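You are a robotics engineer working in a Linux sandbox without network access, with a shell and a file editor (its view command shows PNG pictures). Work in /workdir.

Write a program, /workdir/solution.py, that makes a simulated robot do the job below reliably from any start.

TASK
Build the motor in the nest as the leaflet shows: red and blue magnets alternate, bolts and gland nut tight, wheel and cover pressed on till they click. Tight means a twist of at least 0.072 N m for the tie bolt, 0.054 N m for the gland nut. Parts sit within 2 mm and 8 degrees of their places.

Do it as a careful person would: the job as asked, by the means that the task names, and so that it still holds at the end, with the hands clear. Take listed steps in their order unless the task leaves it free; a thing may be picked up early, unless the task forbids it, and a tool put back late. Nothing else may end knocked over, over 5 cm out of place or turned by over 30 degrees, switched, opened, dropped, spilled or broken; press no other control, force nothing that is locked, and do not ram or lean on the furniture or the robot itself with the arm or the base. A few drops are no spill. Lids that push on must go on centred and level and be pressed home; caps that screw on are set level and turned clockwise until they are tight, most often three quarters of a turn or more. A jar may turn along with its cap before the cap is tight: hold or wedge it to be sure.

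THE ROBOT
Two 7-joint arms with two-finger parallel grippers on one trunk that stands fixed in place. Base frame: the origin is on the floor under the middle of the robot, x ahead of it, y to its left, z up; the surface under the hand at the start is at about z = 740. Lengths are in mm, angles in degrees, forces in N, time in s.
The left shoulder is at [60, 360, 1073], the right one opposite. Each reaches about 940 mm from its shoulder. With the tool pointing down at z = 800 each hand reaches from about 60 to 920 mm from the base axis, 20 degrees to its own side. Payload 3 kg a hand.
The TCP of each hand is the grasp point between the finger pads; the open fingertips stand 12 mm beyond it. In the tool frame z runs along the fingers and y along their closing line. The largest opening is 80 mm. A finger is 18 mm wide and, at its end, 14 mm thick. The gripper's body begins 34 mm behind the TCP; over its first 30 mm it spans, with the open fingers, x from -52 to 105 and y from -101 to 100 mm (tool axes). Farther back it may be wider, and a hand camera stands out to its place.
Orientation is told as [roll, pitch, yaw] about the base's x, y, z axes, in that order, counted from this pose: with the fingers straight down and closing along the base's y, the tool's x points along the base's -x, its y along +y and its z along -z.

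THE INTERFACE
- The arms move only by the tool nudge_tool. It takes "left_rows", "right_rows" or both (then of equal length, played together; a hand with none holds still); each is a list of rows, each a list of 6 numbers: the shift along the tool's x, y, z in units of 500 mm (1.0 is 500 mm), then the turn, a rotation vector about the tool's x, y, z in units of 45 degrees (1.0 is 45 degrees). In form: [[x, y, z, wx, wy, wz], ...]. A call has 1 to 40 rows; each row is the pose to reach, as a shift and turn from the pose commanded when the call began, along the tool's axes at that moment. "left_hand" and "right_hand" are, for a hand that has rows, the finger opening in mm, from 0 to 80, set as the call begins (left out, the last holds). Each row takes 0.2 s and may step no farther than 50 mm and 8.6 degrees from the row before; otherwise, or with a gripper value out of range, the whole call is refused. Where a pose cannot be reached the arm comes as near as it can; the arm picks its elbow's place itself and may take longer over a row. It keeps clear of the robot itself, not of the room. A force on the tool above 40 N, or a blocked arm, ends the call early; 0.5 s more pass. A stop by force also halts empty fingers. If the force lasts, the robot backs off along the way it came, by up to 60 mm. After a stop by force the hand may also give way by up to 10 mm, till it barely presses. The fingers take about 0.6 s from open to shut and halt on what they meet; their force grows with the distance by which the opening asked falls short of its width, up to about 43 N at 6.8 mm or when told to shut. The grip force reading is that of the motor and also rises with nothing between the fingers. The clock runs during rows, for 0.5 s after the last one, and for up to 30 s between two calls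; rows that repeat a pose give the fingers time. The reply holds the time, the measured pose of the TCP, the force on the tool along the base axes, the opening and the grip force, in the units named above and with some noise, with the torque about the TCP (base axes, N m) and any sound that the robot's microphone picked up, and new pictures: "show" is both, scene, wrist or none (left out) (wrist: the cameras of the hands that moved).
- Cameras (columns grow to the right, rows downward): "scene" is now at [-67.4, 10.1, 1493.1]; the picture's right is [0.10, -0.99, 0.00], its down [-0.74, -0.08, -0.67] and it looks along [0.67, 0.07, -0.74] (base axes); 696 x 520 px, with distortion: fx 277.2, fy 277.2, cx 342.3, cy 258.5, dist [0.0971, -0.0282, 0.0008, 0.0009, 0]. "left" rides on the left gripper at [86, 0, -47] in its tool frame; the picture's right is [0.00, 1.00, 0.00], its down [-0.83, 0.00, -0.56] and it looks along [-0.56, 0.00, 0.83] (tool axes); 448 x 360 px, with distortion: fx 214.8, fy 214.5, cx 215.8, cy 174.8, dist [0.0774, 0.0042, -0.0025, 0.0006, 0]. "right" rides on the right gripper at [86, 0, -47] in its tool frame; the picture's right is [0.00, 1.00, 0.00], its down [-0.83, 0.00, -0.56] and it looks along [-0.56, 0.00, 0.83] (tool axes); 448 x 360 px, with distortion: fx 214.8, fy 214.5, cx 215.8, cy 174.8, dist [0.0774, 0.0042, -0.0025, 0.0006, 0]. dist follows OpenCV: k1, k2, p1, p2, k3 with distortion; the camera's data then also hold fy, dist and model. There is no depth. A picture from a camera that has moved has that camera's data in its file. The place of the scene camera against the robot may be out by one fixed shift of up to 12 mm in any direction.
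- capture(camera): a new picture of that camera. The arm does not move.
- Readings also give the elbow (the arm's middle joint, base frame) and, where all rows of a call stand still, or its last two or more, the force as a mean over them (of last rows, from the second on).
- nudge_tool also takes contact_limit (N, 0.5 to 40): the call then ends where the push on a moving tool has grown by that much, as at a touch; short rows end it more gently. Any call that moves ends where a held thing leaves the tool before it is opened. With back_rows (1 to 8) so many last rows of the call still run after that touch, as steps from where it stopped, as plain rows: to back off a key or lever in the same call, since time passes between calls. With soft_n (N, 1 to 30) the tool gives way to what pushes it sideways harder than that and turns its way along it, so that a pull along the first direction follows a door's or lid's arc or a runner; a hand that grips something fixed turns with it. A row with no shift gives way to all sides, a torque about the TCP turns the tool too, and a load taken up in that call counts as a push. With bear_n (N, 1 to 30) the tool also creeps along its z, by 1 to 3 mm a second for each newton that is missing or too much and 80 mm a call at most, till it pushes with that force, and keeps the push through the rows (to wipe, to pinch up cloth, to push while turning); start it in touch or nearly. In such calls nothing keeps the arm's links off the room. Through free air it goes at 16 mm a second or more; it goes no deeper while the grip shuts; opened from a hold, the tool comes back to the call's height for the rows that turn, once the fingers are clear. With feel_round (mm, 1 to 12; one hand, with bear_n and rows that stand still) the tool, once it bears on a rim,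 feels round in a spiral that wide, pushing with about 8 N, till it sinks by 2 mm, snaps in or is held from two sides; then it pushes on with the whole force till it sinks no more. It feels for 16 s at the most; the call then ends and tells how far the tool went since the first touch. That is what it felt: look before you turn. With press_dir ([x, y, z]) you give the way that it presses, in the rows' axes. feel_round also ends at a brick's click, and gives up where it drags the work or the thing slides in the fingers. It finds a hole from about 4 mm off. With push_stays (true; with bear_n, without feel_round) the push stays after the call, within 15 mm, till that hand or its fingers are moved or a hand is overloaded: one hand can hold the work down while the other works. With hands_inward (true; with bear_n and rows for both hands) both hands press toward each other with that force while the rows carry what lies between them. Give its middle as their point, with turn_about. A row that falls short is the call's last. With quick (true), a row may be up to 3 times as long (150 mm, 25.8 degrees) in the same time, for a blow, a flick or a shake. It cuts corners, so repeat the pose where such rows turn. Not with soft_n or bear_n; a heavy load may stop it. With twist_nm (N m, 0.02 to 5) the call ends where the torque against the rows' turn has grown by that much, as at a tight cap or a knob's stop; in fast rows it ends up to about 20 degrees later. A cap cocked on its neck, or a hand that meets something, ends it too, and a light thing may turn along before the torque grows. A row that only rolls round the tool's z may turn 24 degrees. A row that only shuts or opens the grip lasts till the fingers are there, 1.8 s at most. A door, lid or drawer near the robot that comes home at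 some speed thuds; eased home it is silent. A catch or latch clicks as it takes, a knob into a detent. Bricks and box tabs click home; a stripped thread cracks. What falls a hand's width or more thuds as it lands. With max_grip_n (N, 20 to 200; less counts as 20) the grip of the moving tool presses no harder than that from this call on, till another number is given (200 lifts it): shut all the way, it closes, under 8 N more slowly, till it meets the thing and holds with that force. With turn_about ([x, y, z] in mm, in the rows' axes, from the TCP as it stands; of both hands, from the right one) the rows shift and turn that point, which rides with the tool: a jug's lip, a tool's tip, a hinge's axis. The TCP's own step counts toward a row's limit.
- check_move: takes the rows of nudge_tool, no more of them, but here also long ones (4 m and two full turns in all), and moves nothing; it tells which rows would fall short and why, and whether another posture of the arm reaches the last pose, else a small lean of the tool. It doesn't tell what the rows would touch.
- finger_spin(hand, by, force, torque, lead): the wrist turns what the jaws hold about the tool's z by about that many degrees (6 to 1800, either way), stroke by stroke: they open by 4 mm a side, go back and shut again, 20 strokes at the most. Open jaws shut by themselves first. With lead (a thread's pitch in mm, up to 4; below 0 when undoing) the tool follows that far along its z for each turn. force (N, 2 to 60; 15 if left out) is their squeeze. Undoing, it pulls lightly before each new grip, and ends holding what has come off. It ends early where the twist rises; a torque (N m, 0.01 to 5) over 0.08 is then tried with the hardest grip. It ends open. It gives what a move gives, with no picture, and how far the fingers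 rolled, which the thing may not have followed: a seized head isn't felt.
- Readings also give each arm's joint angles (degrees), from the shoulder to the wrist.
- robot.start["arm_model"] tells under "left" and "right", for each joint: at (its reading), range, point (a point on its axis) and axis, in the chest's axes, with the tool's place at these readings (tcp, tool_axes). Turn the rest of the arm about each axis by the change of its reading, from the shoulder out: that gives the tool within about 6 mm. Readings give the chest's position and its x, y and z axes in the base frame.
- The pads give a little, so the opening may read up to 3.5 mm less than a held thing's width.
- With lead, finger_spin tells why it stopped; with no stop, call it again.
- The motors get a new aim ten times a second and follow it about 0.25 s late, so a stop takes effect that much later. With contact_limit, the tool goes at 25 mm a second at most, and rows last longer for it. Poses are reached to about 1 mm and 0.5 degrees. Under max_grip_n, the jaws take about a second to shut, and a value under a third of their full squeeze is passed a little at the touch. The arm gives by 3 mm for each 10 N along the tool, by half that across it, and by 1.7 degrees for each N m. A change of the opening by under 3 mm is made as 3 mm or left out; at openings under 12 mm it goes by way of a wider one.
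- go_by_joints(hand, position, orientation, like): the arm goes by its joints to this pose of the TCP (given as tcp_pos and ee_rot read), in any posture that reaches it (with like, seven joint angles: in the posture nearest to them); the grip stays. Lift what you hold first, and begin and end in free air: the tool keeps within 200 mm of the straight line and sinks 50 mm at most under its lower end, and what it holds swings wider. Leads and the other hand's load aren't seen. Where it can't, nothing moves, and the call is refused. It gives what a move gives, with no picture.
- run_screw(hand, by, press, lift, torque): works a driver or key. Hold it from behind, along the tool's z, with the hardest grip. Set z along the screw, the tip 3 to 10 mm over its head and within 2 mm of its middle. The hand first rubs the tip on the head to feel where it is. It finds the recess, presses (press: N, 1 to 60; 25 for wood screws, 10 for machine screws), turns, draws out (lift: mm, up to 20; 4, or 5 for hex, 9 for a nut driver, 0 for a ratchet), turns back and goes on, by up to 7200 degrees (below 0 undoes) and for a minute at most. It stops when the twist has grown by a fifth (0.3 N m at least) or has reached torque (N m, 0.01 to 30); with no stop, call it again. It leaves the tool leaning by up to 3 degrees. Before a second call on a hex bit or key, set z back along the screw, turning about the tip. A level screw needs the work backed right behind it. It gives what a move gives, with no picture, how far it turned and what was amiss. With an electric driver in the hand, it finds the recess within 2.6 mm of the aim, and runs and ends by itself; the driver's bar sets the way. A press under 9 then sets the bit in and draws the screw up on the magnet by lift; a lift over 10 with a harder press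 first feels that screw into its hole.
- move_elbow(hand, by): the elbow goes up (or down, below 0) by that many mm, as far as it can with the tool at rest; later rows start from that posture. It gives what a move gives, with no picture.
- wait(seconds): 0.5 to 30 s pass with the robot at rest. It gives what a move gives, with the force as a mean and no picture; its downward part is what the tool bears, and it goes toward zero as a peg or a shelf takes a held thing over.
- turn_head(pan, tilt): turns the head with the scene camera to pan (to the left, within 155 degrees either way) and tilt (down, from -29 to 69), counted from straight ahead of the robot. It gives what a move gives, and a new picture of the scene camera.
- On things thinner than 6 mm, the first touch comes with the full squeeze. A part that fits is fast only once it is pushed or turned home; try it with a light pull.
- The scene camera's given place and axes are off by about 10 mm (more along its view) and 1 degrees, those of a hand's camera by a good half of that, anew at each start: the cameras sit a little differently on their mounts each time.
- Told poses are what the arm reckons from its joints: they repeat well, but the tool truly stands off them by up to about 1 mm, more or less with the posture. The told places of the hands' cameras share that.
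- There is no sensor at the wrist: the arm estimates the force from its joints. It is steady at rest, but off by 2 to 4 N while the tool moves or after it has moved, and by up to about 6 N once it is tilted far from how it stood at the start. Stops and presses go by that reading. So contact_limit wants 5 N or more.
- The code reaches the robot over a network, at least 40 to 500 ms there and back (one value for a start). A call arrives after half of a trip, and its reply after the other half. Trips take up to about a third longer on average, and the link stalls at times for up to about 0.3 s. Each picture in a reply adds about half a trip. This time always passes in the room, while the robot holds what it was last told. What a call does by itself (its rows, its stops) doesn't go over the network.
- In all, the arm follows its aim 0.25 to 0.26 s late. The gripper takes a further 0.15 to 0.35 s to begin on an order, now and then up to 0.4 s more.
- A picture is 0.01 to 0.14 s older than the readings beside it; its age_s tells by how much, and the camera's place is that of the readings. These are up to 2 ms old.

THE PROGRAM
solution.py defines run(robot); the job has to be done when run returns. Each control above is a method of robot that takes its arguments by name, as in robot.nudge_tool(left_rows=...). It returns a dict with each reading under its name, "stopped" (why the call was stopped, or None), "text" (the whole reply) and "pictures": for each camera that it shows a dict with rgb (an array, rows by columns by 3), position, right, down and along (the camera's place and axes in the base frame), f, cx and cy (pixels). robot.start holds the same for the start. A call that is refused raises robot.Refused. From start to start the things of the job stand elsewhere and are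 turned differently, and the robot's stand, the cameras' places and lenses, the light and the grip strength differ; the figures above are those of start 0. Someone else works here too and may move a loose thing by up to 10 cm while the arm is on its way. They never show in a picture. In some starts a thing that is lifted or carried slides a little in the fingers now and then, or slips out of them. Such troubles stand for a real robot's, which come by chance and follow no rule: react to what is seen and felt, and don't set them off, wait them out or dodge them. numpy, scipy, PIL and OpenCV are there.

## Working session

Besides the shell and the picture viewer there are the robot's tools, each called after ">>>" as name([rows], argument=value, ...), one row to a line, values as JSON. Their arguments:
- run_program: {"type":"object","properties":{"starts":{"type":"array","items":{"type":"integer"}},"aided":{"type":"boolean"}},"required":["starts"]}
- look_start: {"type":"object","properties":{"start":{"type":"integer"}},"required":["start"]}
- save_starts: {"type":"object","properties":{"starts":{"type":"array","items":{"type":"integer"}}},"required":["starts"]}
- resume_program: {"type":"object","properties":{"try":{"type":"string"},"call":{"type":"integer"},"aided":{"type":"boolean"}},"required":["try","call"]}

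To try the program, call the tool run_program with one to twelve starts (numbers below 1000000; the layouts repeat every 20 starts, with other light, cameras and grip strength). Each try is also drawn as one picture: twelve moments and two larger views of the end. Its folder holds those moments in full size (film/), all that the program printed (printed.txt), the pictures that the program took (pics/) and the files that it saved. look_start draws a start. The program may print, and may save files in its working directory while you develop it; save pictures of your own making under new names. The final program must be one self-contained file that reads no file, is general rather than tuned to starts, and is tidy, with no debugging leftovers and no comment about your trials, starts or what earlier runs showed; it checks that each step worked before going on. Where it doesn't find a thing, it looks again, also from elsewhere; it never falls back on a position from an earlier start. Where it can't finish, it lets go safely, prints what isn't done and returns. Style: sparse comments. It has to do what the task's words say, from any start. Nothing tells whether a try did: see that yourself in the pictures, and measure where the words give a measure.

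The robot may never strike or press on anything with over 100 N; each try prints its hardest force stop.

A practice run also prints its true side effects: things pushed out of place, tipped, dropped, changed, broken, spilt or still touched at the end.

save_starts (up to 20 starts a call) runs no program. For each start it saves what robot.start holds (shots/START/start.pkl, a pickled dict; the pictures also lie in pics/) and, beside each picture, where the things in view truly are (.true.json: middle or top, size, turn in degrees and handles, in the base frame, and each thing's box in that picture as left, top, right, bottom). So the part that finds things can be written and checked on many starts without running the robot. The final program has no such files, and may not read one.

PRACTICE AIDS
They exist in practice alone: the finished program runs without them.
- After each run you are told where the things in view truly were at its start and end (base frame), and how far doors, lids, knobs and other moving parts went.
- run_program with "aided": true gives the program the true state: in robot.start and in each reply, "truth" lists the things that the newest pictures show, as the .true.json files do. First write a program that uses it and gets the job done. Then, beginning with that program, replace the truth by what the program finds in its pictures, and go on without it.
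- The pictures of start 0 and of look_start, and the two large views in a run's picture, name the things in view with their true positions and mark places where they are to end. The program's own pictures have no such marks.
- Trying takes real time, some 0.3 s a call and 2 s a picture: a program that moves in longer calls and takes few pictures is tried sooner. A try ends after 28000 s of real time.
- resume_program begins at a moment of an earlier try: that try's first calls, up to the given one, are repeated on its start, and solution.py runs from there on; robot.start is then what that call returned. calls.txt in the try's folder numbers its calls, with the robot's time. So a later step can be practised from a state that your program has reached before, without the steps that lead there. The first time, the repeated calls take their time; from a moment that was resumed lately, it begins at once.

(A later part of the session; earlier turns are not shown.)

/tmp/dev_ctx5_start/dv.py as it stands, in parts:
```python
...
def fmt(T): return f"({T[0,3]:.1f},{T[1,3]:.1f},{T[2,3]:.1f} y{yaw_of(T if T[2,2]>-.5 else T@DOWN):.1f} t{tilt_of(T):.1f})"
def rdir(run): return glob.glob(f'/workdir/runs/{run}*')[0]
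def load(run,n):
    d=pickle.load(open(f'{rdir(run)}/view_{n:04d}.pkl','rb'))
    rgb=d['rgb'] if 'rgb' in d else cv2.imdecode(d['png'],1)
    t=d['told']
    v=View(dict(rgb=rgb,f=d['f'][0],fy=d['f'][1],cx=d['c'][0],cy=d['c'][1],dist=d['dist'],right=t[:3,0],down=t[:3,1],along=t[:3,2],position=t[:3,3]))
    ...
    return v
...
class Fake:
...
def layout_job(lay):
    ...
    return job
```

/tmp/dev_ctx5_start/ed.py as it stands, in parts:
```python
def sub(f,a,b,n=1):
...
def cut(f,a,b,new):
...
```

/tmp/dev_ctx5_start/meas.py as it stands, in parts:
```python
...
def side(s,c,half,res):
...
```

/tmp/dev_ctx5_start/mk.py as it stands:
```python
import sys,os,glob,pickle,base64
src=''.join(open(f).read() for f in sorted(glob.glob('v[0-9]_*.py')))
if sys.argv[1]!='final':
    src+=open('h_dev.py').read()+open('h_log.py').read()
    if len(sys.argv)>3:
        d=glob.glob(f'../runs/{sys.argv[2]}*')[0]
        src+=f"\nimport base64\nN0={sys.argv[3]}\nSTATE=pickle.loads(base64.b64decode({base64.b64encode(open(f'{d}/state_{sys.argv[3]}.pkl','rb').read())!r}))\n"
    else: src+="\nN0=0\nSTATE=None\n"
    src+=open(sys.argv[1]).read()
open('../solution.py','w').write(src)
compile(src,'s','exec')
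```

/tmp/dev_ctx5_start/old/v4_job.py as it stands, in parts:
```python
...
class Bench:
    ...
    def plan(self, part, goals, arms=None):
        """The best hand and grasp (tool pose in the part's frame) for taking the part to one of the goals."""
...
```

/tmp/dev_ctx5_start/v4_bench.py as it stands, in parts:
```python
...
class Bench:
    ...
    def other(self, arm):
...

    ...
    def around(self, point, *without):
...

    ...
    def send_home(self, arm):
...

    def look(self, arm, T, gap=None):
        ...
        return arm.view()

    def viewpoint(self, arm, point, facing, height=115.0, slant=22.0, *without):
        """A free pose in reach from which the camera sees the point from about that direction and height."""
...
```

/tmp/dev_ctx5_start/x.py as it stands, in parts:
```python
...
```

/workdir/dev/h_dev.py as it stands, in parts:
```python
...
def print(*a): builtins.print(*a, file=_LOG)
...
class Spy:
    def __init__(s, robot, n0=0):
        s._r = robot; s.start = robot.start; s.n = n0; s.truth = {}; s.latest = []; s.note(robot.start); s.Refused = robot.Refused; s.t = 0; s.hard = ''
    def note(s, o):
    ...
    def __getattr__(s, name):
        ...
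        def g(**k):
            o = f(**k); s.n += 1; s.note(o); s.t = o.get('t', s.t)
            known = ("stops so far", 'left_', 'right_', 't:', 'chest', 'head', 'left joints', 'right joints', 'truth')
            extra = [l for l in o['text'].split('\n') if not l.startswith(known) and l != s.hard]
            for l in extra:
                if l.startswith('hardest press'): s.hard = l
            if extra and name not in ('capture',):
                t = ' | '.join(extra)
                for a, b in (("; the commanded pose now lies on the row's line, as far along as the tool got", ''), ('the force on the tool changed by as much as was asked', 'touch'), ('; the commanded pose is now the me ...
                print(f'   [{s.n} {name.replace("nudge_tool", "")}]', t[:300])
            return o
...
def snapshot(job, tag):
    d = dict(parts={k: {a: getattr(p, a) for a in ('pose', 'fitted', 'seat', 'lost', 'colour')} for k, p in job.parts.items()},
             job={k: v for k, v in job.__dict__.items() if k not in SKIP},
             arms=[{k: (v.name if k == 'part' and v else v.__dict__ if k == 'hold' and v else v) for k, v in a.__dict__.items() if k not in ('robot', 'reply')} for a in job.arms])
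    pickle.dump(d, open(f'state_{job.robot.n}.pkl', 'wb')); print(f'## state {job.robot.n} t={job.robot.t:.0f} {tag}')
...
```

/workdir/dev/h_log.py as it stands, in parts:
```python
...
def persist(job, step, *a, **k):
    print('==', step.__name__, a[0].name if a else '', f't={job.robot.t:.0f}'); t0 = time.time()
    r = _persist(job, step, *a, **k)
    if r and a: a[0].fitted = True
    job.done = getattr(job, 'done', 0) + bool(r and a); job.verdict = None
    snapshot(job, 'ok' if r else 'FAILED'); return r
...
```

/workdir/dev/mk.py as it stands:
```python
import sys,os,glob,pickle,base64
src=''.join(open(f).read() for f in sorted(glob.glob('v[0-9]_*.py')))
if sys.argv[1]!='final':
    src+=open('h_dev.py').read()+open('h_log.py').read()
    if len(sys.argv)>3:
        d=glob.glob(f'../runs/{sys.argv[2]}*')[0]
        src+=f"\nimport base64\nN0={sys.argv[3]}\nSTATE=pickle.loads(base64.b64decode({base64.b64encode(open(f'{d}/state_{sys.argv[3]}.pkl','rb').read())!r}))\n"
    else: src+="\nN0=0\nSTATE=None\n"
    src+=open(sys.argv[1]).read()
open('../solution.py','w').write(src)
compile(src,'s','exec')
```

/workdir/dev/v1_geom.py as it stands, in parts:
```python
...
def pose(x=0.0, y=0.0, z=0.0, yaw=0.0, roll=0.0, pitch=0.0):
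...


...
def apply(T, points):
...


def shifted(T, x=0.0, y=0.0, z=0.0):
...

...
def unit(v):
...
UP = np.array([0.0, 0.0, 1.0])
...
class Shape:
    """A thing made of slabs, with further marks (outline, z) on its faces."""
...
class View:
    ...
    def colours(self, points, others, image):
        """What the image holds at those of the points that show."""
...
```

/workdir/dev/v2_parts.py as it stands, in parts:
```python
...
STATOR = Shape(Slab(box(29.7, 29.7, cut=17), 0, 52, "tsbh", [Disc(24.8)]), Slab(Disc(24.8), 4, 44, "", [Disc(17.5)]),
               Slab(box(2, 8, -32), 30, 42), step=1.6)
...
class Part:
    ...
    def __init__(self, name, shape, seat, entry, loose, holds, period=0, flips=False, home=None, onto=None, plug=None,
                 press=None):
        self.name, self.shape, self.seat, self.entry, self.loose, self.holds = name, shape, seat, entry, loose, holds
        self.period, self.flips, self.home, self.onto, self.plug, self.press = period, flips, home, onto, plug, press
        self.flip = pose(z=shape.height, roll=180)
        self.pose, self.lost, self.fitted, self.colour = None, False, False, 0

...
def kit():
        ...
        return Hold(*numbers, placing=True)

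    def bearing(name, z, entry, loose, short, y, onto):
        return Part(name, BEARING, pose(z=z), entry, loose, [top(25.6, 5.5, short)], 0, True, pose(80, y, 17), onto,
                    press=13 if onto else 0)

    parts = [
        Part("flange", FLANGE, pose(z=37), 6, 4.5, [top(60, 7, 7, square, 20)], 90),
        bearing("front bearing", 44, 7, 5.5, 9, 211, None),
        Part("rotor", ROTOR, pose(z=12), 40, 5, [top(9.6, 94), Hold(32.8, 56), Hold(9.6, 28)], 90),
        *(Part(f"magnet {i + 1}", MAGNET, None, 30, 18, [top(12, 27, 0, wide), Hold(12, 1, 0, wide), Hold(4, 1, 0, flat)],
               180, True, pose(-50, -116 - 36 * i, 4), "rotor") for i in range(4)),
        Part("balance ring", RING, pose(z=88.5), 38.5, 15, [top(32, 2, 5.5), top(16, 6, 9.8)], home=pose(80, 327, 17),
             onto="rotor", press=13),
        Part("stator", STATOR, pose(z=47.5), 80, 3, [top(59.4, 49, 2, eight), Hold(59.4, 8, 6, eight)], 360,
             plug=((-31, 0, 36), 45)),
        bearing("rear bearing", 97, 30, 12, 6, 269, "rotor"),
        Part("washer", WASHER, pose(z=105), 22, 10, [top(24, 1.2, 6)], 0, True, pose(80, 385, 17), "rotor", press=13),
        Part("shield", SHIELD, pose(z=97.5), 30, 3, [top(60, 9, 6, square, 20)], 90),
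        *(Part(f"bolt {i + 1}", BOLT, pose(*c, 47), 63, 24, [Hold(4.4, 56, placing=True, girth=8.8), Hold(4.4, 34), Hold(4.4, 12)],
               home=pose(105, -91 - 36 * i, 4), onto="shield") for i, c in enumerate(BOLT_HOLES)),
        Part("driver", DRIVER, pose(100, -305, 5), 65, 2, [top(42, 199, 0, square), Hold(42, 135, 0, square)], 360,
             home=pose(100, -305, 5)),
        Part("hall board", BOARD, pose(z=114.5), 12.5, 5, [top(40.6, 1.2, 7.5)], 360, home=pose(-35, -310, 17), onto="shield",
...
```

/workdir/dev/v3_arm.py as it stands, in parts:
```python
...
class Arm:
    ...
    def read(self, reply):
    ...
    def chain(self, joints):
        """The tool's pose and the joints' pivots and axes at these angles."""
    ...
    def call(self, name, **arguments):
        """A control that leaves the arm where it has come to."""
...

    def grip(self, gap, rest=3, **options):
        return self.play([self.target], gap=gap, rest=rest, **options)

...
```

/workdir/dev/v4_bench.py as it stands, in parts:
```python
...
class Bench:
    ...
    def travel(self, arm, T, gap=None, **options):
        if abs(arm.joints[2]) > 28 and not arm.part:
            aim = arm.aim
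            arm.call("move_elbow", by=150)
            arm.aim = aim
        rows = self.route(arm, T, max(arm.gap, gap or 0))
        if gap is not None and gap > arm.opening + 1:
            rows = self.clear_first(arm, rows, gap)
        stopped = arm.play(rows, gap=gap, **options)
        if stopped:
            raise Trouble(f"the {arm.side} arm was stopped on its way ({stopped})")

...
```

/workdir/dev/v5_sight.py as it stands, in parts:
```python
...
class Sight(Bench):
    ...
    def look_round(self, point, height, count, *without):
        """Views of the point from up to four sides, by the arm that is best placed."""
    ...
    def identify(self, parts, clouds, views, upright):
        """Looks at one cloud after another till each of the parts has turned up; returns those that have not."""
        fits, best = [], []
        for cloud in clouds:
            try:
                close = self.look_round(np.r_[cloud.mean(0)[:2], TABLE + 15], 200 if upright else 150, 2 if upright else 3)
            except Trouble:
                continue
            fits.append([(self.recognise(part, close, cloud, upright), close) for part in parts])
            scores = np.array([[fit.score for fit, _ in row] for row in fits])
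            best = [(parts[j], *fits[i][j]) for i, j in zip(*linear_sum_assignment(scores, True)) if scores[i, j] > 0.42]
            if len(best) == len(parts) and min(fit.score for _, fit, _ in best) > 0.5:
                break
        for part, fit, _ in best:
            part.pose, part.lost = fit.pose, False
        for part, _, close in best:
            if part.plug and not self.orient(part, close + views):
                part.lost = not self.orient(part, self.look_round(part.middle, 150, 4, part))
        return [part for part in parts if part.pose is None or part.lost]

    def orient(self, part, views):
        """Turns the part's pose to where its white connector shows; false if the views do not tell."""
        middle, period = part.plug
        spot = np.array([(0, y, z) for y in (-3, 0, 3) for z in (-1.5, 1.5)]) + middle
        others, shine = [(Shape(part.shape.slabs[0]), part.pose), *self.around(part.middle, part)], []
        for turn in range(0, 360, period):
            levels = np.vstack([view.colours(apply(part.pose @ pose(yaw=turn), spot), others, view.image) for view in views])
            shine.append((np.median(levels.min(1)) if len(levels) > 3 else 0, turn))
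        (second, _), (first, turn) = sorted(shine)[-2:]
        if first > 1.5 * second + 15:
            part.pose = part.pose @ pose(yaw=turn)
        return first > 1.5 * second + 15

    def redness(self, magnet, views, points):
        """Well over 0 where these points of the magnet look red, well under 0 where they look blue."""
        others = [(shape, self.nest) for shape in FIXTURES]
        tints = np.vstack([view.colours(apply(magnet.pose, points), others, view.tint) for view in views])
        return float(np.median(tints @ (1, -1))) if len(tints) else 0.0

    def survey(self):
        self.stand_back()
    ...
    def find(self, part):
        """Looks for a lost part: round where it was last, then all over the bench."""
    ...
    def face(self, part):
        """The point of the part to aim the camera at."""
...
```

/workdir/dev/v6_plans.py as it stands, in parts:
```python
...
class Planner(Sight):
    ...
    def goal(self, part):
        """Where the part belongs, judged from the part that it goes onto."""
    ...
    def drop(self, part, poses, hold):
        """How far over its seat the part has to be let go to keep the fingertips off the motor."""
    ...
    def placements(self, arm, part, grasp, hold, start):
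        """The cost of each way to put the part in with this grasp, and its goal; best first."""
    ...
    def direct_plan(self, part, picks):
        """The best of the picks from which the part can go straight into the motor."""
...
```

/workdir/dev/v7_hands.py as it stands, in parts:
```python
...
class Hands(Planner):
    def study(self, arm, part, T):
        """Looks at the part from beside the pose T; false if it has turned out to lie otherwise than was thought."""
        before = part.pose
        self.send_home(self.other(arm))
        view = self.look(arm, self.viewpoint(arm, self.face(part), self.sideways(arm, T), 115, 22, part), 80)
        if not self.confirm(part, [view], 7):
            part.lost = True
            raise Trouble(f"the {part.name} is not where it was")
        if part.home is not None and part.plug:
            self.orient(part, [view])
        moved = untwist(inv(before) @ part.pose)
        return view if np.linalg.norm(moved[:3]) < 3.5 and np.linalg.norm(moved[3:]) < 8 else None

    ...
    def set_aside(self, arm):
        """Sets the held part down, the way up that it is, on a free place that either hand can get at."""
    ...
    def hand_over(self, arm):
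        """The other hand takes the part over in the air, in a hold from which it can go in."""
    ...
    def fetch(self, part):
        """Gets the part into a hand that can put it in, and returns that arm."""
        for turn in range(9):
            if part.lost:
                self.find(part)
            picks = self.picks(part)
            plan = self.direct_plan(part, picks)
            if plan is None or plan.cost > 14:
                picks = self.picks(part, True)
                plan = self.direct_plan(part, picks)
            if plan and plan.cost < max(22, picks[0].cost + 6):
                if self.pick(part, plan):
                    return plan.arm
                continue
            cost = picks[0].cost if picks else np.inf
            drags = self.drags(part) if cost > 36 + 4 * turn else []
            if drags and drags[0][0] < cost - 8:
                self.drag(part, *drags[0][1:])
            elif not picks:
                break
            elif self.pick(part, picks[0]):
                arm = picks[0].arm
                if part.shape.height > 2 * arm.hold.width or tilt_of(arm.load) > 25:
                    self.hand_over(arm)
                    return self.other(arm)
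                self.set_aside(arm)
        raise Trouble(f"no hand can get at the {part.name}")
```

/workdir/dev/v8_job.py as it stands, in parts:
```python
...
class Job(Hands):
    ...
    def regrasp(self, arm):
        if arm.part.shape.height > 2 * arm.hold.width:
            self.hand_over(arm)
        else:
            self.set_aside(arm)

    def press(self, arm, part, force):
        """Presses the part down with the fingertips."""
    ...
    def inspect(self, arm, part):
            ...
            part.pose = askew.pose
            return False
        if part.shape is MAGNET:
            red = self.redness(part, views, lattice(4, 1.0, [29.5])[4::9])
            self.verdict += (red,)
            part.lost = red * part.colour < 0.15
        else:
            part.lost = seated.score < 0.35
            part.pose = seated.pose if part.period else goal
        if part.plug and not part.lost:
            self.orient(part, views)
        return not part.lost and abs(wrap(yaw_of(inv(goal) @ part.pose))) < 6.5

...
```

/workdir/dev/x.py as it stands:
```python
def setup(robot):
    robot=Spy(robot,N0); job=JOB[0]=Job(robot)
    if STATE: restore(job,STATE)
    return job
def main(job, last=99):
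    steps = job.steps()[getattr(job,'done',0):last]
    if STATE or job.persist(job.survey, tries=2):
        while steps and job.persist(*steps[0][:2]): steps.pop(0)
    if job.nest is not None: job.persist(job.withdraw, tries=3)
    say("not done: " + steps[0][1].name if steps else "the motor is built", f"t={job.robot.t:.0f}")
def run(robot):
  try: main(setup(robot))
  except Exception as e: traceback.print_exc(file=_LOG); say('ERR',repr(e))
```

```bash
cd /workdir/dev; cat > /tmp/t.py <<'EOF'
exec(open('/workdir/dev/dv.py').read())
job=Job(Fake(16))
def swivel(arm,j):
    T,p,a=arm.chain(np.array(j,float)); s,e,w=p[0],p[3],p[5]
    ax=unit(w-s); up=unit(UP-ax*ax[2]); r=(e-s)-ax*((e-s)@ax)
    return fmt(T),e.round(),w.round(),round(np.degrees(np.arctan2(r@np.cross(ax,up),r@up))),round(np.linalg.norm(r))
print(swivel(job.arms[1],[-84,-46,138,120,56,36,-28]))
print(swivel(job.arms[1],[9,80,24,46,-32,33,-171]))
print(swivel(job.arms[1],[42,38,-11,116,16,26,19]))
print(job.arms[1].limits)
for run in ('026_start36','026_start226'):
  for f in sorted(glob.glob(rdir(run)+'/state_*.pkl')):
    d=pickle.load(open(f,'rb'))
    for a,s in zip(job.arms,d['arms']): print(f[-12:],s['joints'].round(),swivel(a,s['joints']))
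EOF
python3 /tmp/t.py; grep -c move_elbow ../runs/026_start36/calls.txt;  grep -B1 -A1 move_elbow ../runs/026_start36/calls.txt | head -40 | tr '\n' ';'
```

```text
('(408.9,69.1,757.7 y41.9 t179.5)', array([  87.,  -86., 1249.]), array([324.,  46., 965.]), -30, 258)
('(860.6,-53.0,763.7 y-157.1 t154.6)', array([ 375., -276., 1054.]), array([ 713., -132.,  913.]), 24, 60)
('(574.4,-62.1,762.6 y-0.0 t178.6)', array([ 263., -199., 1272.]), array([487., -94., 968.]), -7, 249)
[[-164.  -99. -164.    6. -164.  -33. -209.]
 [ 164.   99.  164.  174.  164.  179.  119.]]
tate_745.pkl [ 23.  32.   4. 128.  -6.  20.   2.] ('(530.5,111.4,754.1 y-29.6 t179.7)', array([ 278.,  261., 1295.]), array([457., 158., 961.]), -2, 274)
tate_745.pkl [ -4. -47.   0. 157.   0.  71.  -4.] ('(360.3,-380.3,1091.1 y-0.0 t179.9)', array([-116., -348., 1348.]), array([ 273., -374., 1298.]), 0, 317)
tate_747.pkl [ -4. -48.  -0. 157.  -0.  70.  -4.] ('(359.9,380.0,1090.2 y-0.0 t179.8)', array([-117.,  350., 1347.]), array([ 272.,  375., 1297.]), 0, 317)
tate_747.pkl [ -4. -47.   0. 157.   0.  71.  -4.] ('(360.3,-380.3,1091.1 y-0.0 t179.9)', array([-116., -348., 1348.]), array([ 273., -374., 1298.]), 0, 317)
state_76.pkl [ -4. -48.   0. 157.   0.  70.  -4.] ('(359.8,380.1,1090.7 y0.2 t179.8)', array([-117.,  348., 1347.]), array([ 271.,  374., 1297.]), 0, 317)
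state_76.pkl [ -44.   -2.   77.  156.    6.   25. -173.] ('(401.5,-144.3,869.1 y-158.5 t179.8)', array([ 120., -306., 1390.]), array([ 324., -186., 1076.]), -2, 316)
state_92.pkl [ -4. -48.   0. 157.   0.  70.  -4.] ('(359.8,380.1,1090.7 y0.2 t179.8)', array([-117.,  348., 1347.]), array([ 271.,  374., 1297.]), 0, 317)
state_92.pkl [-112.  -34.  143.  113.   30.   42.  -76.] ('(570.1,-27.5,855.7 y90.0 t179.8)', array([ 191., -163., 1298.]), array([ 484.,  -49., 1062.]), -19, 243)
tate_253.pkl [ -4. -47.   0. 157.  -0.  70.  -4.] ('(360.3,380.5,1090.5 y-0.1 t179.9)', array([-116.,  349., 1348.]), array([ 272.,  374., 1297.]), 0, 317)
tate_253.pkl [  -0.   55.   29.   50.  -25.   66. -162.] ('(862.5,-164.8,1021.0 y-175.8 t166.4)', array([ 360., -322., 1197.]), array([ 736., -209., 1202.]), 23, 72)
tate_256.pkl [ -4. -47.   0. 157.  -0.  70.  -4.] ('(360.3,380.5,1090.5 y-0.1 t179.9)', array([-116.,  349., 1348.]), array([ 272.,  374., 1297.]), 0, 317)
tate_256.pkl [ -4. -48.   0. 157.  -0.  70.  -4.] ('(360.1,-379.1,1090.1 y-0.0 t179.8)', array([-117., -348., 1347.]), array([ 272., -373., 1297.]), 0, 317)
21
10 29.5 s nudge_tool;11 30.9 s move_elbow;12 33.4 s nudge_tool;13 36.8 s nudge_tool;14 38.1 s move_elbow;15 43.0 s nudge_tool;16 44.4 s move_elbow;17 46.7 s nudge_tool;--;31 99.9 s nudge_tool;32 101.4 s move_elbow;33 103.9 s nudge_tool;--;36 114.9 s nudge_tool;37 116.3 s move_elbow;38 120.7 s nudge_tool;39 124.4 s nudge_tool;40 125.8 s move_elbow;41 129.0 s nudge_tool;--;52 177.6 s nudge_tool;53 178.7 s move_elbow;54 183.1 s nudge_tool;55 185.2 s move_elbow;56 189.1 s nudge_tool;57 190.6 s move_elbow;58 194.9 s nudge_tool;59 197.1 s move_elbow;60 199.6 s nudge_tool;--;70 243.4 s nudge_tool;71 244.5 s move_elbow;72 248.6 s nudge_tool;73 249.7 s move_elbow;74 254.0 s nudge_tool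;75 255.2 s move_elbow;76 259.2 s nudge_tool;77 260.4 s move_elbow;78 265.4 s nudge_tool;79 267.0 s move_elbow;
```

```bash
cd /workdir/dev; python3 - <<'EOF'
from ed import *
sub('v4_bench.py','''        if abs(arm.joints[2]) > 28 and not arm.part:
            aim = arm.aim
            arm.call("move_elbow", by=150)
            arm.aim = aim
''','''        arm.lift_elbow()
''')
sub('v3_arm.py','''    def grip(self, gap''','''    def lift_elbow(self):
        """Brings the elbow up again where it has drifted to a side."""
        pivots = self.chain(self.joints)[1]
        axis, out = unit(pivots[5] - pivots[0]), pivots[3] - pivots[0]
        out -= axis * (out @ axis)
        droop, aim = np.linalg.norm(out) * np.hypot(*axis[:2]) - out[2], self.aim
        if droop > 12 and not self.part:
            self.call("move_elbow", by=float(droop))
            self.aim = aim

    def grip(self, gap''')
sub('v7_hands.py','''        self.send_home(self.other(arm))
        view = self.look(arm, self.viewpoint(arm, self.face(part), self.sideways''','''        self.send_home(self.other(arm))
        if abs(arm.joints[2]) > 70:
            self.send_home(arm)
        view = self.look(arm, self.viewpoint(arm, self.face(part), self.sideways''')
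sub('v2_parts.py','plug=((-31, 0, 36), 45)','plug=((-32, 0, 39), 45)')
sub('v2_parts.py','self.pose, self.lost, self.fitted, self.colour = None, False, False, 0','self.pose, self.lost, self.oriented, self.fitted, self.colour = None, False, True, False, 0')
cut('v5_sight.py','''        for part, _, close in best:
            if part.plug''','''    def redness''','''        for part, _, close in best:
            if part.plug:
                part.oriented = upright
                part.oriented = self.orient(part, close + views)
        return [part for part in parts if part.pose is None or part.lost]

    def orient(self, part, views):
        """Turns the part's pose to where its white connector shows; false if the views do not tell."""
        middle, period = part.plug
        spot = np.array([(0, y, z) for y in (-4, 0, 4) for z in (-2, 2)]) + middle
        others = [(Shape(part.shape.slabs[0]), part.pose), *self.around(part.middle, part)]
        flips = [np.eye(4), part.flip][:1 + (part.shape is STATOR and not part.oriented)]

        def shine(T):
            rgb = np.vstack([view.colours(apply(T, spot), others, view.image) for view in views])
            return max(1.0, np.median(2 * rgb[:, 0] - rgb[:, 1])) if len(rgb) > 3 else 0.0

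        faces = sorted((max((part.pose @ pose(yaw=turn) @ F for F in flips), key=shine) for turn in range(0, 360, period)), key=shine)
        least, *_, second, first = map(shine, faces)
        sure = first > (1.25 * second + 4 if least else 1.8 * second + 10)
        if sure:
            part.pose = faces[-1]
        return sure

''')
sub('v7_hands.py','''                self.find(part)
            picks''','''                self.find(part)
            if not part.oriented:
                part.oriented = self.orient(part, self.look_round(part.middle, 150, 4, part))
            picks''')
sub('v7_hands.py','''            if plan and plan.cost < max(22, picks[0].cost + 6):''','''            if plan and part.oriented and plan.cost < max(22, picks[0].cost + 6):''')
sub('v7_hands.py','''                    self.hand_over(arm)
                    return self.other(arm)
                self.set_aside(arm)''','''                    self.hand_over(arm)
                    arm = self.other(arm)
                    if part.oriented:
                        return arm
                self.set_aside(arm)''')
sub('v8_job.py','''            part.pose = seated.pose if part.period else goal''','''            part.pose = shifted(seated.pose, z=goal[2, 3] - seated.pose[2, 3]) if part.period else goal''')
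sub('h_dev.py','''            o = f(**k); s.n += 1;''','''            if s.t > s.limit: raise RuntimeError('dev time limit')
            o = f(**k); s.n += 1;''')
sub('h_dev.py',"s.t = 0; s.hard = ''","s.t = robot.start.get('t', 0); s.hard = ''; s.limit = 1e9")
sub('h_dev.py',"'lost', 'colour')","'lost', 'colour', 'oriented')")
sub('h_log.py',"t0 = time.time()","job.robot.limit = job.robot.t + 450")
sub('h_dev.py','''            if extra and name not in ('capture',):''','''            if extra and name not in ('capture', 'move_elbow'):''')
EOF
cat > /tmp/s4.py <<'EOF'
exec(open('/workdir/dev/dv.py').read())
job=layout_job(16)
for k,p in job.parts.items():
    picks=job.picks(p); plan=job.direct_plan(p,picks)
    G=job.placements(plan.arm,p,plan.grasp,plan.hold,plan.pose@plan.grasp)[1][0]
    print(k,round(plan.cost),'drop',job.drop(p,[G@plan.grasp],plan.hold),'loose',p.loose)
    if k!='driver': p.pose=job.goal(p)
EOF
python3 /tmp/s4.py
```

```text
flange 2 drop [1.7] loose 4.5
front bearing 2 drop [4.7] loose 5.5
rotor 3 drop [0.] loose 5
magnet 1 3 drop [15.2] loose 18
magnet 2 3 drop [15.2] loose 18
magnet 3 3 drop [15.2] loose 18
magnet 4 6 drop [15.2] loose 18
balance ring 2 drop [0.] loose 15
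stator 1 drop [0.] loose 3
rear bearing 2 drop [3.7] loose 12
washer 2 drop [5.5] loose 10
shield 2 drop [0.] loose 3
bolt 1 3 drop [19.5] loose 24
bolt 2 3 drop [19.5] loose 24
bolt 3 2 drop [19.5] loose 24
bolt 4 3 drop [19.5] loose 24
driver 2 drop [0.] loose 2
hall board 2 drop [3.2] loose 5Traceback (most recent call last):
  File "/tmp/s4.py", line 5, in <module>
    G=job.placements(plan.arm,p,plan.grasp,plan.hold,plan.pose@plan.grasp)[1][0]
                     ^^^^^^^^
AttributeError: 'NoneType' object has no attribute 'arm'
```

```bash
cd /workdir/dev; sed -i 's/bearing("front bearing", 44, 7, 5.5,/bearing("front bearing", 44, 7, 6.2,/' v2_parts.py; python3 mk.py x.py
```

```text
(no output)
```

>>> run_program(starts=[36,220,221,222,223,224,225,226,230,231], aided=true)

```text
start 36: the program ran to its end; ended at 512 s after 152 calls; force stops 0; side effects: none; picture: runs/027_start36/film.png
truly, at the start (base frame, mm): front flange middle [412.0, 68.0, 747.0], turned -48.0 degrees; wound stator middle [430.0, -134.0, 766.0], turned 120.0 degrees; rear shield middle [508.0, 291.0, 752.0], turned -47.0 degrees; slotted rotor middle [725.0, 112.0, 797.0], turned 91.0 degrees; sealed bearing middle [650.0, 161.0, 761.0], turned -90.0 degrees; sealed bearing middle [650.0, 219.0, 761.0], turned -90.0 degrees; balance ring middle [650.0, 277.0, 761.0], turned -90.0 degrees; preload washer middle [650.0, 335.0, 758.0], turned -90.0 degrees; red magnet middle [520.0, -166.0, 759.0], turned -90.0 degrees; blue magnet middle [520.0, -238.0, 759.0], turned -90.0 degrees; red magnet middle [520.0, -202.0, 759.0], turned -90.0 degrees; blue magnet middle [520.0, -274.0, 759.0], turned -90.0 degrees; hall board middle [535.0, -360.0, 761.0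], turned -90.0 degrees; tie bolt middle [675.0, -141.0, 779.0], turned -90.0 degrees; tie bolt middle [675.0, -177.0, 779.0], turned -90.0 degrees; tie bolt middle [675.0, -213.0, 779.0], turned -90.0 degrees
truly, at the end (base frame, mm): front flange middle [570.0, -50.0, 784.0], turned 0.0 degrees; wound stator middle [430.0, -134.0, 766.0], turned 120.0 degrees; rear shield middle [508.0, 291.0, 752.0], turned -47.0 degrees; slotted rotor middle [569.0, -50.0, 809.0], turned 94.0 degrees; sealed bearing middle [569.0, -50.0, 788.0], turned -90.0 degrees; sealed bearing middle [650.0, 219.0, 761.0], turned -90.0 degrees; balance ring middle [650.0, 277.0, 761.0], turned -90.0 degrees; preload washer middle [650.0, 335.0, 758.0], turned -90.0 degrees; red magnet middle [568.0, -38.0, 814.0], turned -85.0 degrees; blue magnet middle [581.0, -49.0, 814.0], turned -176.0 degrees; red magnet middle [570.0, -62.0, 814.0], turned -84.0 degrees; blue magnet middle [520.0, -274.0, 759.0], turned -90.0 degrees; hall board middle [535.0, -360.0, 761.0], turned -90.0 degrees; tie bolt middle [675.0, -141.0, 779.0], turned -90.0 degrees; tie bolt middle [675.0, -177.0, 779.0], turned -90.0 degrees; tie bolt middle [675.0, -213.0, 779.0], turned -90.0 degrees
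not done: magnet 3 t=512

start 220: the program ran to its end; ended at 400 s after 121 calls; force stops 0; side effects: none; picture: runs/027_start220/film.png
truly, at the start (base frame, mm): front flange middle [596.0, 248.0, 747.0], turned -81.0 degrees; wound stator middle [731.0, 636.0, 766.0], turned -71.0 degrees; rear shield middle [785.0, 540.0, 752.0], turned 77.0 degrees; slotted rotor middle [476.0, 78.0, 797.0], turned -7.0 degrees; sealed bearing middle [700.0, 361.0, 761.0], turned -90.0 degrees; sealed bearing middle [700.0, 419.0, 761.0], turned -90.0 degrees; balance ring middle [700.0, 477.0, 761.0], turned -90.0 degrees; preload washer middle [700.0, 535.0, 758.0], turned -90.0 degrees; red magnet middle [570.0, 34.0, 759.0], turned -90.0 degrees; blue magnet middle [570.0, -38.0, 759.0], turned -90.0 degrees; red magnet middle [570.0, -2.0, 759.0], turned -90.0 degrees; blue magnet middle [570.0, -74.0, 759.0], turned -90.0 degrees; hall board middle [585.0, -160.0, 761.0], turned -90.0 degrees; tie bolt middle [725.0, 59.0, 779.0], turned -90.0 degrees; tie bolt middle [725.0, 23.0, 779.0], turned -90.0 degrees; tie bolt middle [725.0, -13.0, 779.0], turned -90.0 degrees
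truly, at the end (base frame, mm): front flange middle [620.0, 150.0, 784.0], turned -90.0 degrees; wound stator middle [731.0, 636.0, 766.0], turned -71.0 degrees; rear shield middle [785.0, 540.0, 752.0], turned 77.0 degrees; slotted rotor middle [619.0, 150.0, 809.0], turned -1.0 degrees; sealed bearing middle [700.0, 419.0, 761.0], turned -90.0 degrees; balance ring middle [700.0, 477.0, 761.0], turned -90.0 degrees; preload washer middle [700.0, 535.0, 758.0], turned -90.0 degrees; red magnet middle [619.0, 161.0, 814.0], turned -91.0 degrees; blue magnet middle [570.0, -38.0, 759.0], turned -90.0 degrees; red magnet middle [570.0, -2.0, 759.0], turned -90.0 degrees; blue magnet middle [570.0, -74.0, 759.0], turned -90.0 degrees; hall board middle [585.0, -160.0, 761.0], turned -90.0 degrees; tie bolt middle [725.0, 59.0, 779.0], turned -90.0 degrees; tie bolt middle [725.0, 23.0, 779.0], turned -90.0 degrees; tie bolt middle [725.0, -13.0, 779.0], turned -90.0 degrees; tie bolt middle [725.0, -49.0, 779.0], turned -90.0 degrees
truly, parts that move: way bar (green end pushed in: it drives in; red: o slides from -5 (shut) to 5 (open) mm: 5 at the start, 5 to 5 on the way, 5 at the end
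not done: magnet 1 t=400

start 221: the program ran to its end; ended at 408 s after 121 calls; force stops 0; side effects: none; picture: runs/027_start221/film.png
truly, at the start (base frame, mm): front flange middle [503.0, -61.0, 747.0], turned -89.0 degrees; wound stator middle [666.0, 546.0, 766.0], turned 24.0 degrees; rear shield middle [635.0, 359.0, 752.0], turned 159.0 degrees; slotted rotor middle [659.0, 242.0, 797.0], turned -158.0 degrees; sealed bearing middle [750.0, 311.0, 761.0], turned -90.0 degrees; sealed bearing middle [750.0, 369.0, 761.0], turned -90.0 degrees; balance ring middle [750.0, 427.0, 761.0], turned -90.0 degrees; preload washer middle [750.0, 485.0, 758.0], turned -90.0 degrees; red magnet middle [620.0, -16.0, 759.0], turned -90.0 degrees; blue magnet middle [620.0, -88.0, 759.0], turned -90.0 degrees; red magnet middle [620.0, -52.0, 759.0], turned -90.0 degrees; blue magnet middle [620.0, -124.0, 759.0], turned -90.0 degrees; hall board middle [635.0, -210.0, 761.0], turned -90.0 degrees; tie bolt middle [775.0, 9.0, 779.0], turned -90.0 degrees; tie bolt middle [775.0, -27.0, 779.0], turned -90.0 degrees; tie bolt middle [775.0, -63.0, 779.0], turned -90.0 degrees
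truly, at the end (base frame, mm): front flange middle [670.0, 99.0, 784.0], turned -90.0 degrees; wound stator middle [666.0, 546.0, 766.0], turned 24.0 degrees; rear shield middle [635.0, 359.0, 752.0], turned 159.0 degrees; slotted rotor middle [670.0, 99.0, 809.0], turned -176.0 degrees; sealed bearing middle [670.0, 99.0, 788.0], turned -96.0 degrees; sealed bearing middle [750.0, 369.0, 761.0], turned -90.0 degrees; balance ring middle [750.0, 427.0, 761.0], turned -90.0 degrees; preload washer middle [750.0, 485.0, 758.0], turned -90.0 degrees; red magnet middle [669.0, 110.0, 814.0], turned -87.0 degrees; blue magnet middle [620.0, -88.0, 759.0], turned -90.0 degrees; red magnet middle [620.0, -52.0, 759.0], turned -90.0 degrees; blue magnet middle [620.0, -124.0, 759.0], turned -90.0 degrees; hall board middle [635.0, -210.0, 761.0], turned -90.0 degrees; tie bolt middle [775.0, 9.0, 779.0], turned -90.0 degrees; tie bolt middle [775.0, -27.0, 779.0], turned -90.0 degrees; tie bolt middle [775.0, -99.0, 779.0], turned -90.0 degrees
not done: magnet 1 t=408

start 222: the program ran to its end; ended at 531 s after 136 calls; force stops 0; side effects: none; picture: runs/027_start222/film.png
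truly, at the start (base frame, mm): front flange middle [860.0, -36.0, 747.0], turned 23.0 degrees; wound stator middle [614.0, 393.0, 766.0], turned 19.0 degrees; rear shield middle [443.0, 85.0, 752.0], turned -21.0 degrees; slotted rotor middle [755.0, 418.0, 797.0], turned 124.0 degrees; sealed bearing middle [800.0, 161.0, 761.0], turned -90.0 degrees; sealed bearing middle [800.0, 219.0, 761.0], turned -90.0 degrees; balance ring middle [800.0, 277.0, 761.0], turned -90.0 degrees; preload washer middle [799.0, 335.0, 758.0], turned -94.0 degrees; red magnet middle [670.0, -166.0, 759.0], turned -90.0 degrees; blue magnet middle [670.0, -238.0, 759.0], turned -90.0 degrees; red magnet middle [670.0, -202.0, 759.0], turned -90.0 degrees; blue magnet middle [670.0, -274.0, 759.0], turned -90.0 degrees; hall board middle [685.0, -360.0, 761.0], turned -90.0 degrees; tie bolt middle [825.0, -141.0, 779.0], turned -90.0 degrees; tie bolt middle [825.0, -177.0, 779.0], turned -90.0 degrees; tie bolt middle [825.0, -213.0, 779.0], turned -90.0 degrees
truly, at the end (base frame, mm): front flange middle [720.0, -50.0, 784.0], turned 0.0 degrees; wound stator middle [614.0, 393.0, 766.0], turned 19.0 degrees; rear shield middle [443.0, 85.0, 752.0], turned -21.0 degrees; slotted rotor middle [721.0, -50.0, 809.0], turned 91.0 degrees; sealed bearing middle [800.0, 219.0, 761.0], turned -90.0 degrees; balance ring middle [800.0, 277.0, 761.0], turned -90.0 degrees; preload washer middle [799.0, 335.0, 758.0], turned -94.0 degrees; red magnet middle [720.0, -38.0, 814.0], turned -89.0 degrees; blue magnet middle [670.0, -238.0, 759.0], turned -90.0 degrees; red magnet middle [670.0, -202.0, 759.0], turned -90.0 degrees; blue magnet middle [670.0, -274.0, 759.0], turned -90.0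 degrees; hall board middle [685.0, -360.0, 761.0], turned -90.0 degrees; tie bolt middle [825.0, -141.0, 779.0], turned -90.0 degrees; tie bolt middle [825.0, -177.0, 779.0], turned -90.0 degrees; tie bolt middle [825.0, -213.0, 779.0], turned -90.0 degrees; tie bolt middle [825.0, -249.0, 779.0], turned -90.0 degrees
truly, parts that move: way bar (green end pushed in: it drives in; red: o slides from -5 (shut) to 5 (open) mm: 5 at the start, 5 to 5 on the way, 5 at the end
not done: magnet 1 t=531

start 223: the program ran to its end; ended at 540 s after 150 calls; force stops 0; side effects: none; picture: runs/027_start223/film.png
truly, at the start (base frame, mm): front flange middle [745.0, 54.0, 747.0], turned -174.0 degrees; wound stator middle [770.0, 483.0, 766.0], turned 69.0 degrees; rear shield middle [493.0, 400.0, 752.0], turned 144.0 degrees; slotted rotor middle [565.0, 24.0, 803.0], turned -96.0 degrees; sealed bearing middle [700.0, 211.0, 761.0], turned -90.0 degrees; sealed bearing middle [700.0, 269.0, 761.0], turned -90.0 degrees; balance ring middle [700.0, 327.0, 761.0], turned -90.0 degrees; preload washer middle [701.0, 384.0, 758.0], turned -90.0 degrees; red magnet middle [570.0, -116.0, 759.0], turned -90.0 degrees; blue magnet middle [570.0, -188.0, 759.0], turned -90.0 degrees; red magnet middle [570.0, -152.0, 759.0], turned -90.0 degrees; blue magnet middle [570.0, -224.0, 759.0], turned -90.0 degrees; hall board middle [585.0, -310.0, 761.0], turned -90.0 degrees; tie bolt middle [725.0, -91.0, 779.0], turned -90.0 degrees; tie bolt middle [725.0, -127.0, 779.0], turned -90.0 degrees; tie bolt middle [725.0, -163.0, 779.0], turned -90.0 degrees
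truly, at the end (base frame, mm): front flange middle [620.0, -1.0, 784.0], turned 180.0 degrees; wound stator middle [770.0, 483.0, 766.0], turned 69.0 degrees; rear shield middle [493.0, 400.0, 752.0], turned 144.0 degrees; slotted rotor middle [620.0, -1.0, 809.0], turned -90.0 degrees; sealed bearing middle [620.0, -1.0, 788.0], turned -134.0 degrees; sealed bearing middle [700.0, 269.0, 761.0], turned -90.0 degrees; balance ring middle [700.0, 327.0, 761.0], turned -90.0 degrees; preload washer middle [701.0, 384.0, 758.0], turned -90.0 degrees; red magnet middle [620.0, 11.0, 814.0], turned -90.0 degrees; blue magnet middle [570.0, -188.0, 759.0], turned -90.0 degrees; red magnet middle [620.0, -12.0, 814.0], turned -90.0 degrees; blue magnet middle [570.0, -224.0, 759.0], turned -90.0 degrees; hall board middle [585.0, -310.0, 761.0], turned -90.0 degrees; tie bolt middle [725.0, -91.0, 779.0], turned -90.0 degrees; tie bolt middle [725.0, -127.0, 779.0], turned -90.0 degrees; tie bolt middle [725.0, -163.0, 779.0], turned -90.0 degrees
truly, parts that move: way bar (green end pushed in: it drives in; red: o slides from -5 (shut) to 5 (open) mm: 5 at the start, 5 to 5 on the way, 5 at the end; electric cross screwdriver shaft turns from 0 (shut) to 360 (open) degrees: 0 at the start, 0 to 0 on the way, 0 at the end
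not done: magnet 2 t=540

start 224: the program ran to its end; ended at 487 s after 126 calls; force stops 1, the hardest at 40 N; side effects: none; picture: runs/027_start224/film.png
truly, at the start (base frame, mm): front flange middle [514.0, 90.0, 747.0], turned -45.0 degrees; wound stator middle [621.0, -22.0, 766.0], turned -8.0 degrees; rear shield middle [905.0, 293.0, 752.0], turned 80.0 degrees; slotted rotor middle [582.0, 314.0, 797.0], turned -66.0 degrees; sealed bearing middle [800.0, 161.0, 761.0], turned -90.0 degrees; sealed bearing middle [800.0, 219.0, 761.0], turned -90.0 degrees; balance ring middle [800.0, 277.0, 761.0], turned -90.0 degrees; preload washer middle [800.0, 335.0, 758.0], turned -90.0 degrees; red magnet middle [670.0, -166.0, 759.0], turned -90.0 degrees; blue magnet middle [670.0, -238.0, 759.0], turned -90.0 degrees; red magnet middle [670.0, -202.0, 759.0], turned -90.0 degrees; blue magnet middle [670.0, -274.0, 759.0], turned -90.0 degrees; hall board middle [685.0, -360.0, 761.0], turned -90.0 degrees; tie bolt middle [825.0, -141.0, 779.0], turned -90.0 degrees; tie bolt middle [825.0, -177.0, 779.0], turned -90.0 degrees; tie bolt middle [825.0, -213.0, 779.0], turned -90.0 degrees
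truly, at the end (base frame, mm): front flange middle [720.0, -50.0, 784.0], turned -90.0 degrees; wound stator middle [621.0, -22.0, 766.0], turned -8.0 degrees; rear shield middle [905.0, 293.0, 752.0], turned 80.0 degrees; slotted rotor middle [719.0, -51.0, 809.0], turned -88.0 degrees; sealed bearing middle [800.0, 219.0, 761.0], turned -90.0 degrees; balance ring middle [800.0, 277.0, 761.0], turned -90.0 degrees; preload washer middle [800.0, 335.0, 758.0], turned -90.0 degrees; red magnet middle [719.0, -39.0, 814.0], turned -90.0 degrees; blue magnet middle [670.0, -238.0, 759.0], turned -90.0 degrees; red magnet middle [670.0, -202.0, 759.0], turned -90.0 degrees; blue magnet middle [670.0, -274.0, 759.0], turned -90.0 degrees; hall board middle [685.0, -360.0, 761.0], turned -90.0 degrees; tie bolt middle [825.0, -141.0, 779.0], turned -90.0 degrees; tie bolt middle [825.0, -177.0, 779.0], turned -90.0 degrees; tie bolt middle [825.0, -213.0, 779.0], turned -90.0 degrees; tie bolt middle [825.0, -249.0, 779.0], turned -90.0 degrees
truly, parts that move: way bar (green end pushed in: it drives in; red: o slides from -5 (shut) to 5 (open) mm: 5 at the start, 5 to 5 on the way, 5 at the end
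not done: magnet 1 t=486

start 225: the program ran to its end; ended at 596 s after 174 calls; force stops 0; side effects: bm rotor is still touched; picture: runs/027_start225/film.png
truly, at the start (base frame, mm): front flange middle [793.0, 25.0, 747.0], turned -1.0 degrees; wound stator middle [638.0, 310.0, 766.0], turned 174.0 degrees; rear shield middle [871.0, 302.0, 752.0], turned 138.0 degrees; slotted rotor middle [692.0, 395.0, 797.0], turned -175.0 degrees; sealed bearing middle [750.0, 211.0, 761.0], turned -90.0 degrees; sealed bearing middle [750.0, 269.0, 761.0], turned -90.0 degrees; balance ring middle [750.0, 327.0, 761.0], turned -90.0 degrees; preload washer middle [750.0, 385.0, 758.0], turned -90.0 degrees; red magnet middle [620.0, -116.0, 759.0], turned -90.0 degrees; blue magnet middle [620.0, -188.0, 759.0], turned -90.0 degrees; red magnet middle [620.0, -152.0, 759.0], turned -90.0 degrees; blue magnet middle [620.0, -224.0, 759.0], turned -90.0 degrees; hall board middle [635.0, -310.0, 761.0], turned -90.0 degrees; tie bolt middle [775.0, -91.0, 779.0], turned -90.0 degrees; tie bolt middle [775.0, -127.0, 779.0], turned -90.0 degrees; tie bolt middle [775.0, -163.0, 779.0], turned -90.0 degrees
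truly, at the end (base frame, mm): front flange middle [670.0, 0.0, 784.0], turned 0.0 degrees; wound stator middle [636.0, 307.0, 766.0], turned 169.0 degrees; rear shield middle [871.0, 302.0, 752.0], turned 138.0 degrees; slotted rotor middle [464.0, -101.0, 756.0], turned 41.0 degrees; sealed bearing middle [670.0, 0.0, 788.0], turned -105.0 degrees; sealed bearing middle [750.0, 269.0, 761.0], turned -90.0 degrees; balance ring middle [750.0, 327.0, 761.0], turned -90.0 degrees; preload washer middle [750.0, 385.0, 758.0], turned -90.0 degrees; hall board middle [635.0, -310.0, 761.0], turned -90.0 degrees; encoder wheel middle [713.0, -464.0, 745.0], turned 110.0 degrees; encoder cover middle [565.0, -422.0, 756.0], turned 36.0 degrees
truly, parts that move: way bar (green end pushed in: it drives in; red: o slides from -5 (shut) to 5 (open) mm: 5 at the start, 5 to 5 on the way, 5 at the end; electric cross screwdriver shaft turns from 0 (shut) to 360 (open) degrees: 0 at the start, 0 to 0 on the way, 0 at the end
not done: rotor t=596

start 226: the program ran to its end; ended at 509 s after 138 calls; force stops 0; side effects: none; picture: runs/027_start226/film.png
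truly, at the start (base frame, mm): front flange middle [732.0, 419.0, 747.0], turned -8.0 degrees; wound stator middle [521.0, 296.0, 766.0], turned 133.0 degrees; rear shield middle [364.0, 402.0, 752.0], turned -51.0 degrees; slotted rotor middle [814.0, 368.0, 797.0], turned -44.0 degrees; sealed bearing middle [650.0, 261.0, 761.0], turned -90.0 degrees; sealed bearing middle [650.0, 319.0, 761.0], turned -90.0 degrees; balance ring middle [650.0, 377.0, 761.0], turned -90.0 degrees; preload washer middle [649.0, 436.0, 758.0], turned -77.0 degrees; red magnet middle [520.0, -66.0, 759.0], turned -90.0 degrees; blue magnet middle [520.0, -138.0, 759.0], turned -90.0 degrees; red magnet middle [520.0, -102.0, 759.0], turned -90.0 degrees; blue magnet middle [520.0, -174.0, 759.0], turned -90.0 degrees; hall board middle [535.0, -260.0, 761.0], turned -90.0 degrees; tie bolt middle [675.0, -41.0, 779.0], turned -90.0 degrees; tie bolt middle [675.0, -77.0, 779.0], turned -90.0 degrees; tie bolt middle [675.0, -113.0, 779.0], turned -90.0 degrees
truly, at the end (base frame, mm): front flange middle [570.0, 50.0, 784.0], turned 0.0 degrees; wound stator middle [521.0, 296.0, 766.0], turned 133.0 degrees; rear shield middle [364.0, 402.0, 752.0], turned -51.0 degrees; slotted rotor middle [570.0, 50.0, 809.0], turned -89.0 degrees; sealed bearing middle [569.0, 51.0, 788.0], turned -105.0 degrees; sealed bearing middle [650.0, 319.0, 761.0], turned -90.0 degrees; balance ring middle [650.0, 377.0, 761.0], turned -90.0 degrees; preload washer middle [649.0, 436.0, 758.0], turned -77.0 degrees; red magnet middle [569.0, 62.0, 814.0], turned -89.0 degrees; blue magnet middle [520.0, -138.0, 759.0], turned -90.0 degrees; red magnet middle [520.0, -102.0, 759.0], turned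 -90.0 degrees; blue magnet middle [520.0, -174.0, 759.0], turned -90.0 degrees; hall board middle [535.0, -260.0, 761.0], turned -90.0 degrees; tie bolt middle [675.0, -41.0, 779.0], turned -90.0 degrees; tie bolt middle [675.0, -77.0, 779.0], turned -90.0 degrees; tie bolt middle [675.0, -113.0, 779.0], turned -90.0 degrees
not done: magnet 1 t=509

start 230: the program ran to its end; ended at 606 s after 166 calls; force stops 0; side effects: none; picture: runs/027_start230/film.png
truly, at the start (base frame, mm): front flange middle [641.0, 560.0, 747.0], turned 171.0 degrees; wound stator middle [880.0, 458.0, 766.0], turned 60.0 degrees; rear shield middle [852.0, 563.0, 752.0], turned -166.0 degrees; slotted rotor middle [830.0, 76.0, 797.0], turned -34.0 degrees; sealed bearing middle [750.0, 311.0, 761.0], turned -90.0 degrees; sealed bearing middle [750.0, 369.0, 761.0], turned -90.0 degrees; balance ring middle [750.0, 427.0, 761.0], turned -90.0 degrees; preload washer middle [750.0, 485.0, 758.0], turned -90.0 degrees; red magnet middle [620.0, -16.0, 759.0], turned -90.0 degrees; blue magnet middle [620.0, -88.0, 759.0], turned -90.0 degrees; red magnet middle [620.0, -52.0, 759.0], turned -90.0 degrees; blue magnet middle [620.0, -124.0, 759.0], turned -90.0 degrees; hall board middle [635.0, -210.0, 761.0], turned -90.0 degrees; tie bolt middle [775.0, 9.0, 779.0], turned -90.0 degrees; tie bolt middle [775.0, -27.0, 779.0], turned -90.0 degrees; tie bolt middle [775.0, -63.0, 779.0], turned -90.0 degrees
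truly, at the end (base frame, mm): front flange middle [670.0, 100.0, 784.0], turned -180.0 degrees; wound stator middle [880.0, 458.0, 766.0], turned 60.0 degrees; rear shield middle [852.0, 563.0, 752.0], turned -166.0 degrees; slotted rotor middle [670.0, 100.0, 809.0], turned 0.0 degrees; sealed bearing middle [670.0, 100.0, 788.0], turned -104.0 degrees; sealed bearing middle [750.0, 369.0, 761.0], turned -90.0 degrees; balance ring middle [750.0, 427.0, 761.0], turned -90.0 degrees; preload washer middle [750.0, 485.0, 758.0], turned -90.0 degrees; red magnet middle [670.0, 112.0, 814.0], turned -90.0 degrees; blue magnet middle [681.0, 100.0, 814.0], turned 0.0 degrees; red magnet middle [670.0, 89.0, 814.0], turned -90.0 degrees; blue magnet middle [620.0, -124.0, 759.0], turned -90.0 degrees; hall board middle [635.0, -210.0, 761.0], turned -90.0 degrees; tie bolt middle [775.0, 9.0, 779.0], turned -90.0 degrees; tie bolt middle [775.0, -27.0, 779.0], turned -90.0 degrees; encoder wheel middle [825.0, -135.0, 745.0], turned 84.0 degrees
truly, parts that move: way bar (green end pushed in: it drives in; red: o slides from -5 (shut) to 5 (open) mm: 5 at the start, 5 to 5 on the way, 5 at the end
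not done: magnet 3 t=605

start 231: the program ran to its end; ended at 512 s after 143 calls; force stops 1, the hardest at 40 N; side effects: none; picture: runs/027_start231/film.png
truly, at the start (base frame, mm): front flange middle [570.0, 337.0, 747.0], turned -144.0 degrees; wound stator middle [521.0, 110.0, 766.0], turned -104.0 degrees; rear shield middle [447.0, 473.0, 752.0], turned 45.0 degrees; slotted rotor middle [819.0, 342.0, 797.0], turned 142.0 degrees; sealed bearing middle [750.0, 361.0, 761.0], turned -90.0 degrees; sealed bearing middle [750.0, 419.0, 761.0], turned -90.0 degrees; balance ring middle [750.0, 477.0, 761.0], turned -90.0 degrees; preload washer middle [750.0, 535.0, 758.0], turned -90.0 degrees; red magnet middle [620.0, 34.0, 759.0], turned -90.0 degrees; blue magnet middle [620.0, -38.0, 759.0], turned -90.0 degrees; red magnet middle [620.0, -2.0, 759.0], turned -90.0 degrees; blue magnet middle [620.0, -74.0, 759.0], turned -90.0 degrees; hall board middle [635.0, -160.0, 761.0], turned -90.0 degrees; tie bolt middle [775.0, 59.0, 779.0], turned -90.0 degrees; tie bolt middle [775.0, 23.0, 779.0], turned -90.0 degrees; tie bolt middle [775.0, -13.0, 779.0], turned -90.0 degrees
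truly, at the end (base frame, mm): front flange middle [670.0, 149.0, 784.0], turned 180.0 degrees; wound stator middle [521.0, 110.0, 766.0], turned -104.0 degrees; rear shield middle [447.0, 473.0, 752.0], turned 45.0 degrees; slotted rotor middle [670.0, 149.0, 809.0], turned 91.0 degrees; sealed bearing middle [750.0, 419.0, 761.0], turned -90.0 degrees; balance ring middle [750.0, 477.0, 761.0], turned -90.0 degrees; preload washer middle [750.0, 535.0, 758.0], turned -90.0 degrees; red magnet middle [670.0, 161.0, 814.0], turned -90.0 degrees; blue magnet middle [620.0, -38.0, 759.0], turned -90.0 degrees; red magnet middle [670.0, 138.0, 814.0], turned -89.0 degrees; blue magnet middle [620.0, -74.0, 759.0], turned -90.0 degrees; hall board middle [635.0, -160.0, 761.0], turned -90.0 degrees; tie bolt middle [775.0, 59.0, 779.0], turned -90.0 degrees; tie bolt middle [775.0, 23.0, 779.0], turned -90.0 degrees; tie bolt middle [775.0, -13.0, 779.0], turned -90.0 degrees; tie bolt middle [775.0, -49.0, 779.0], turned -90.0 degrees
not done: magnet 2 t=512
```

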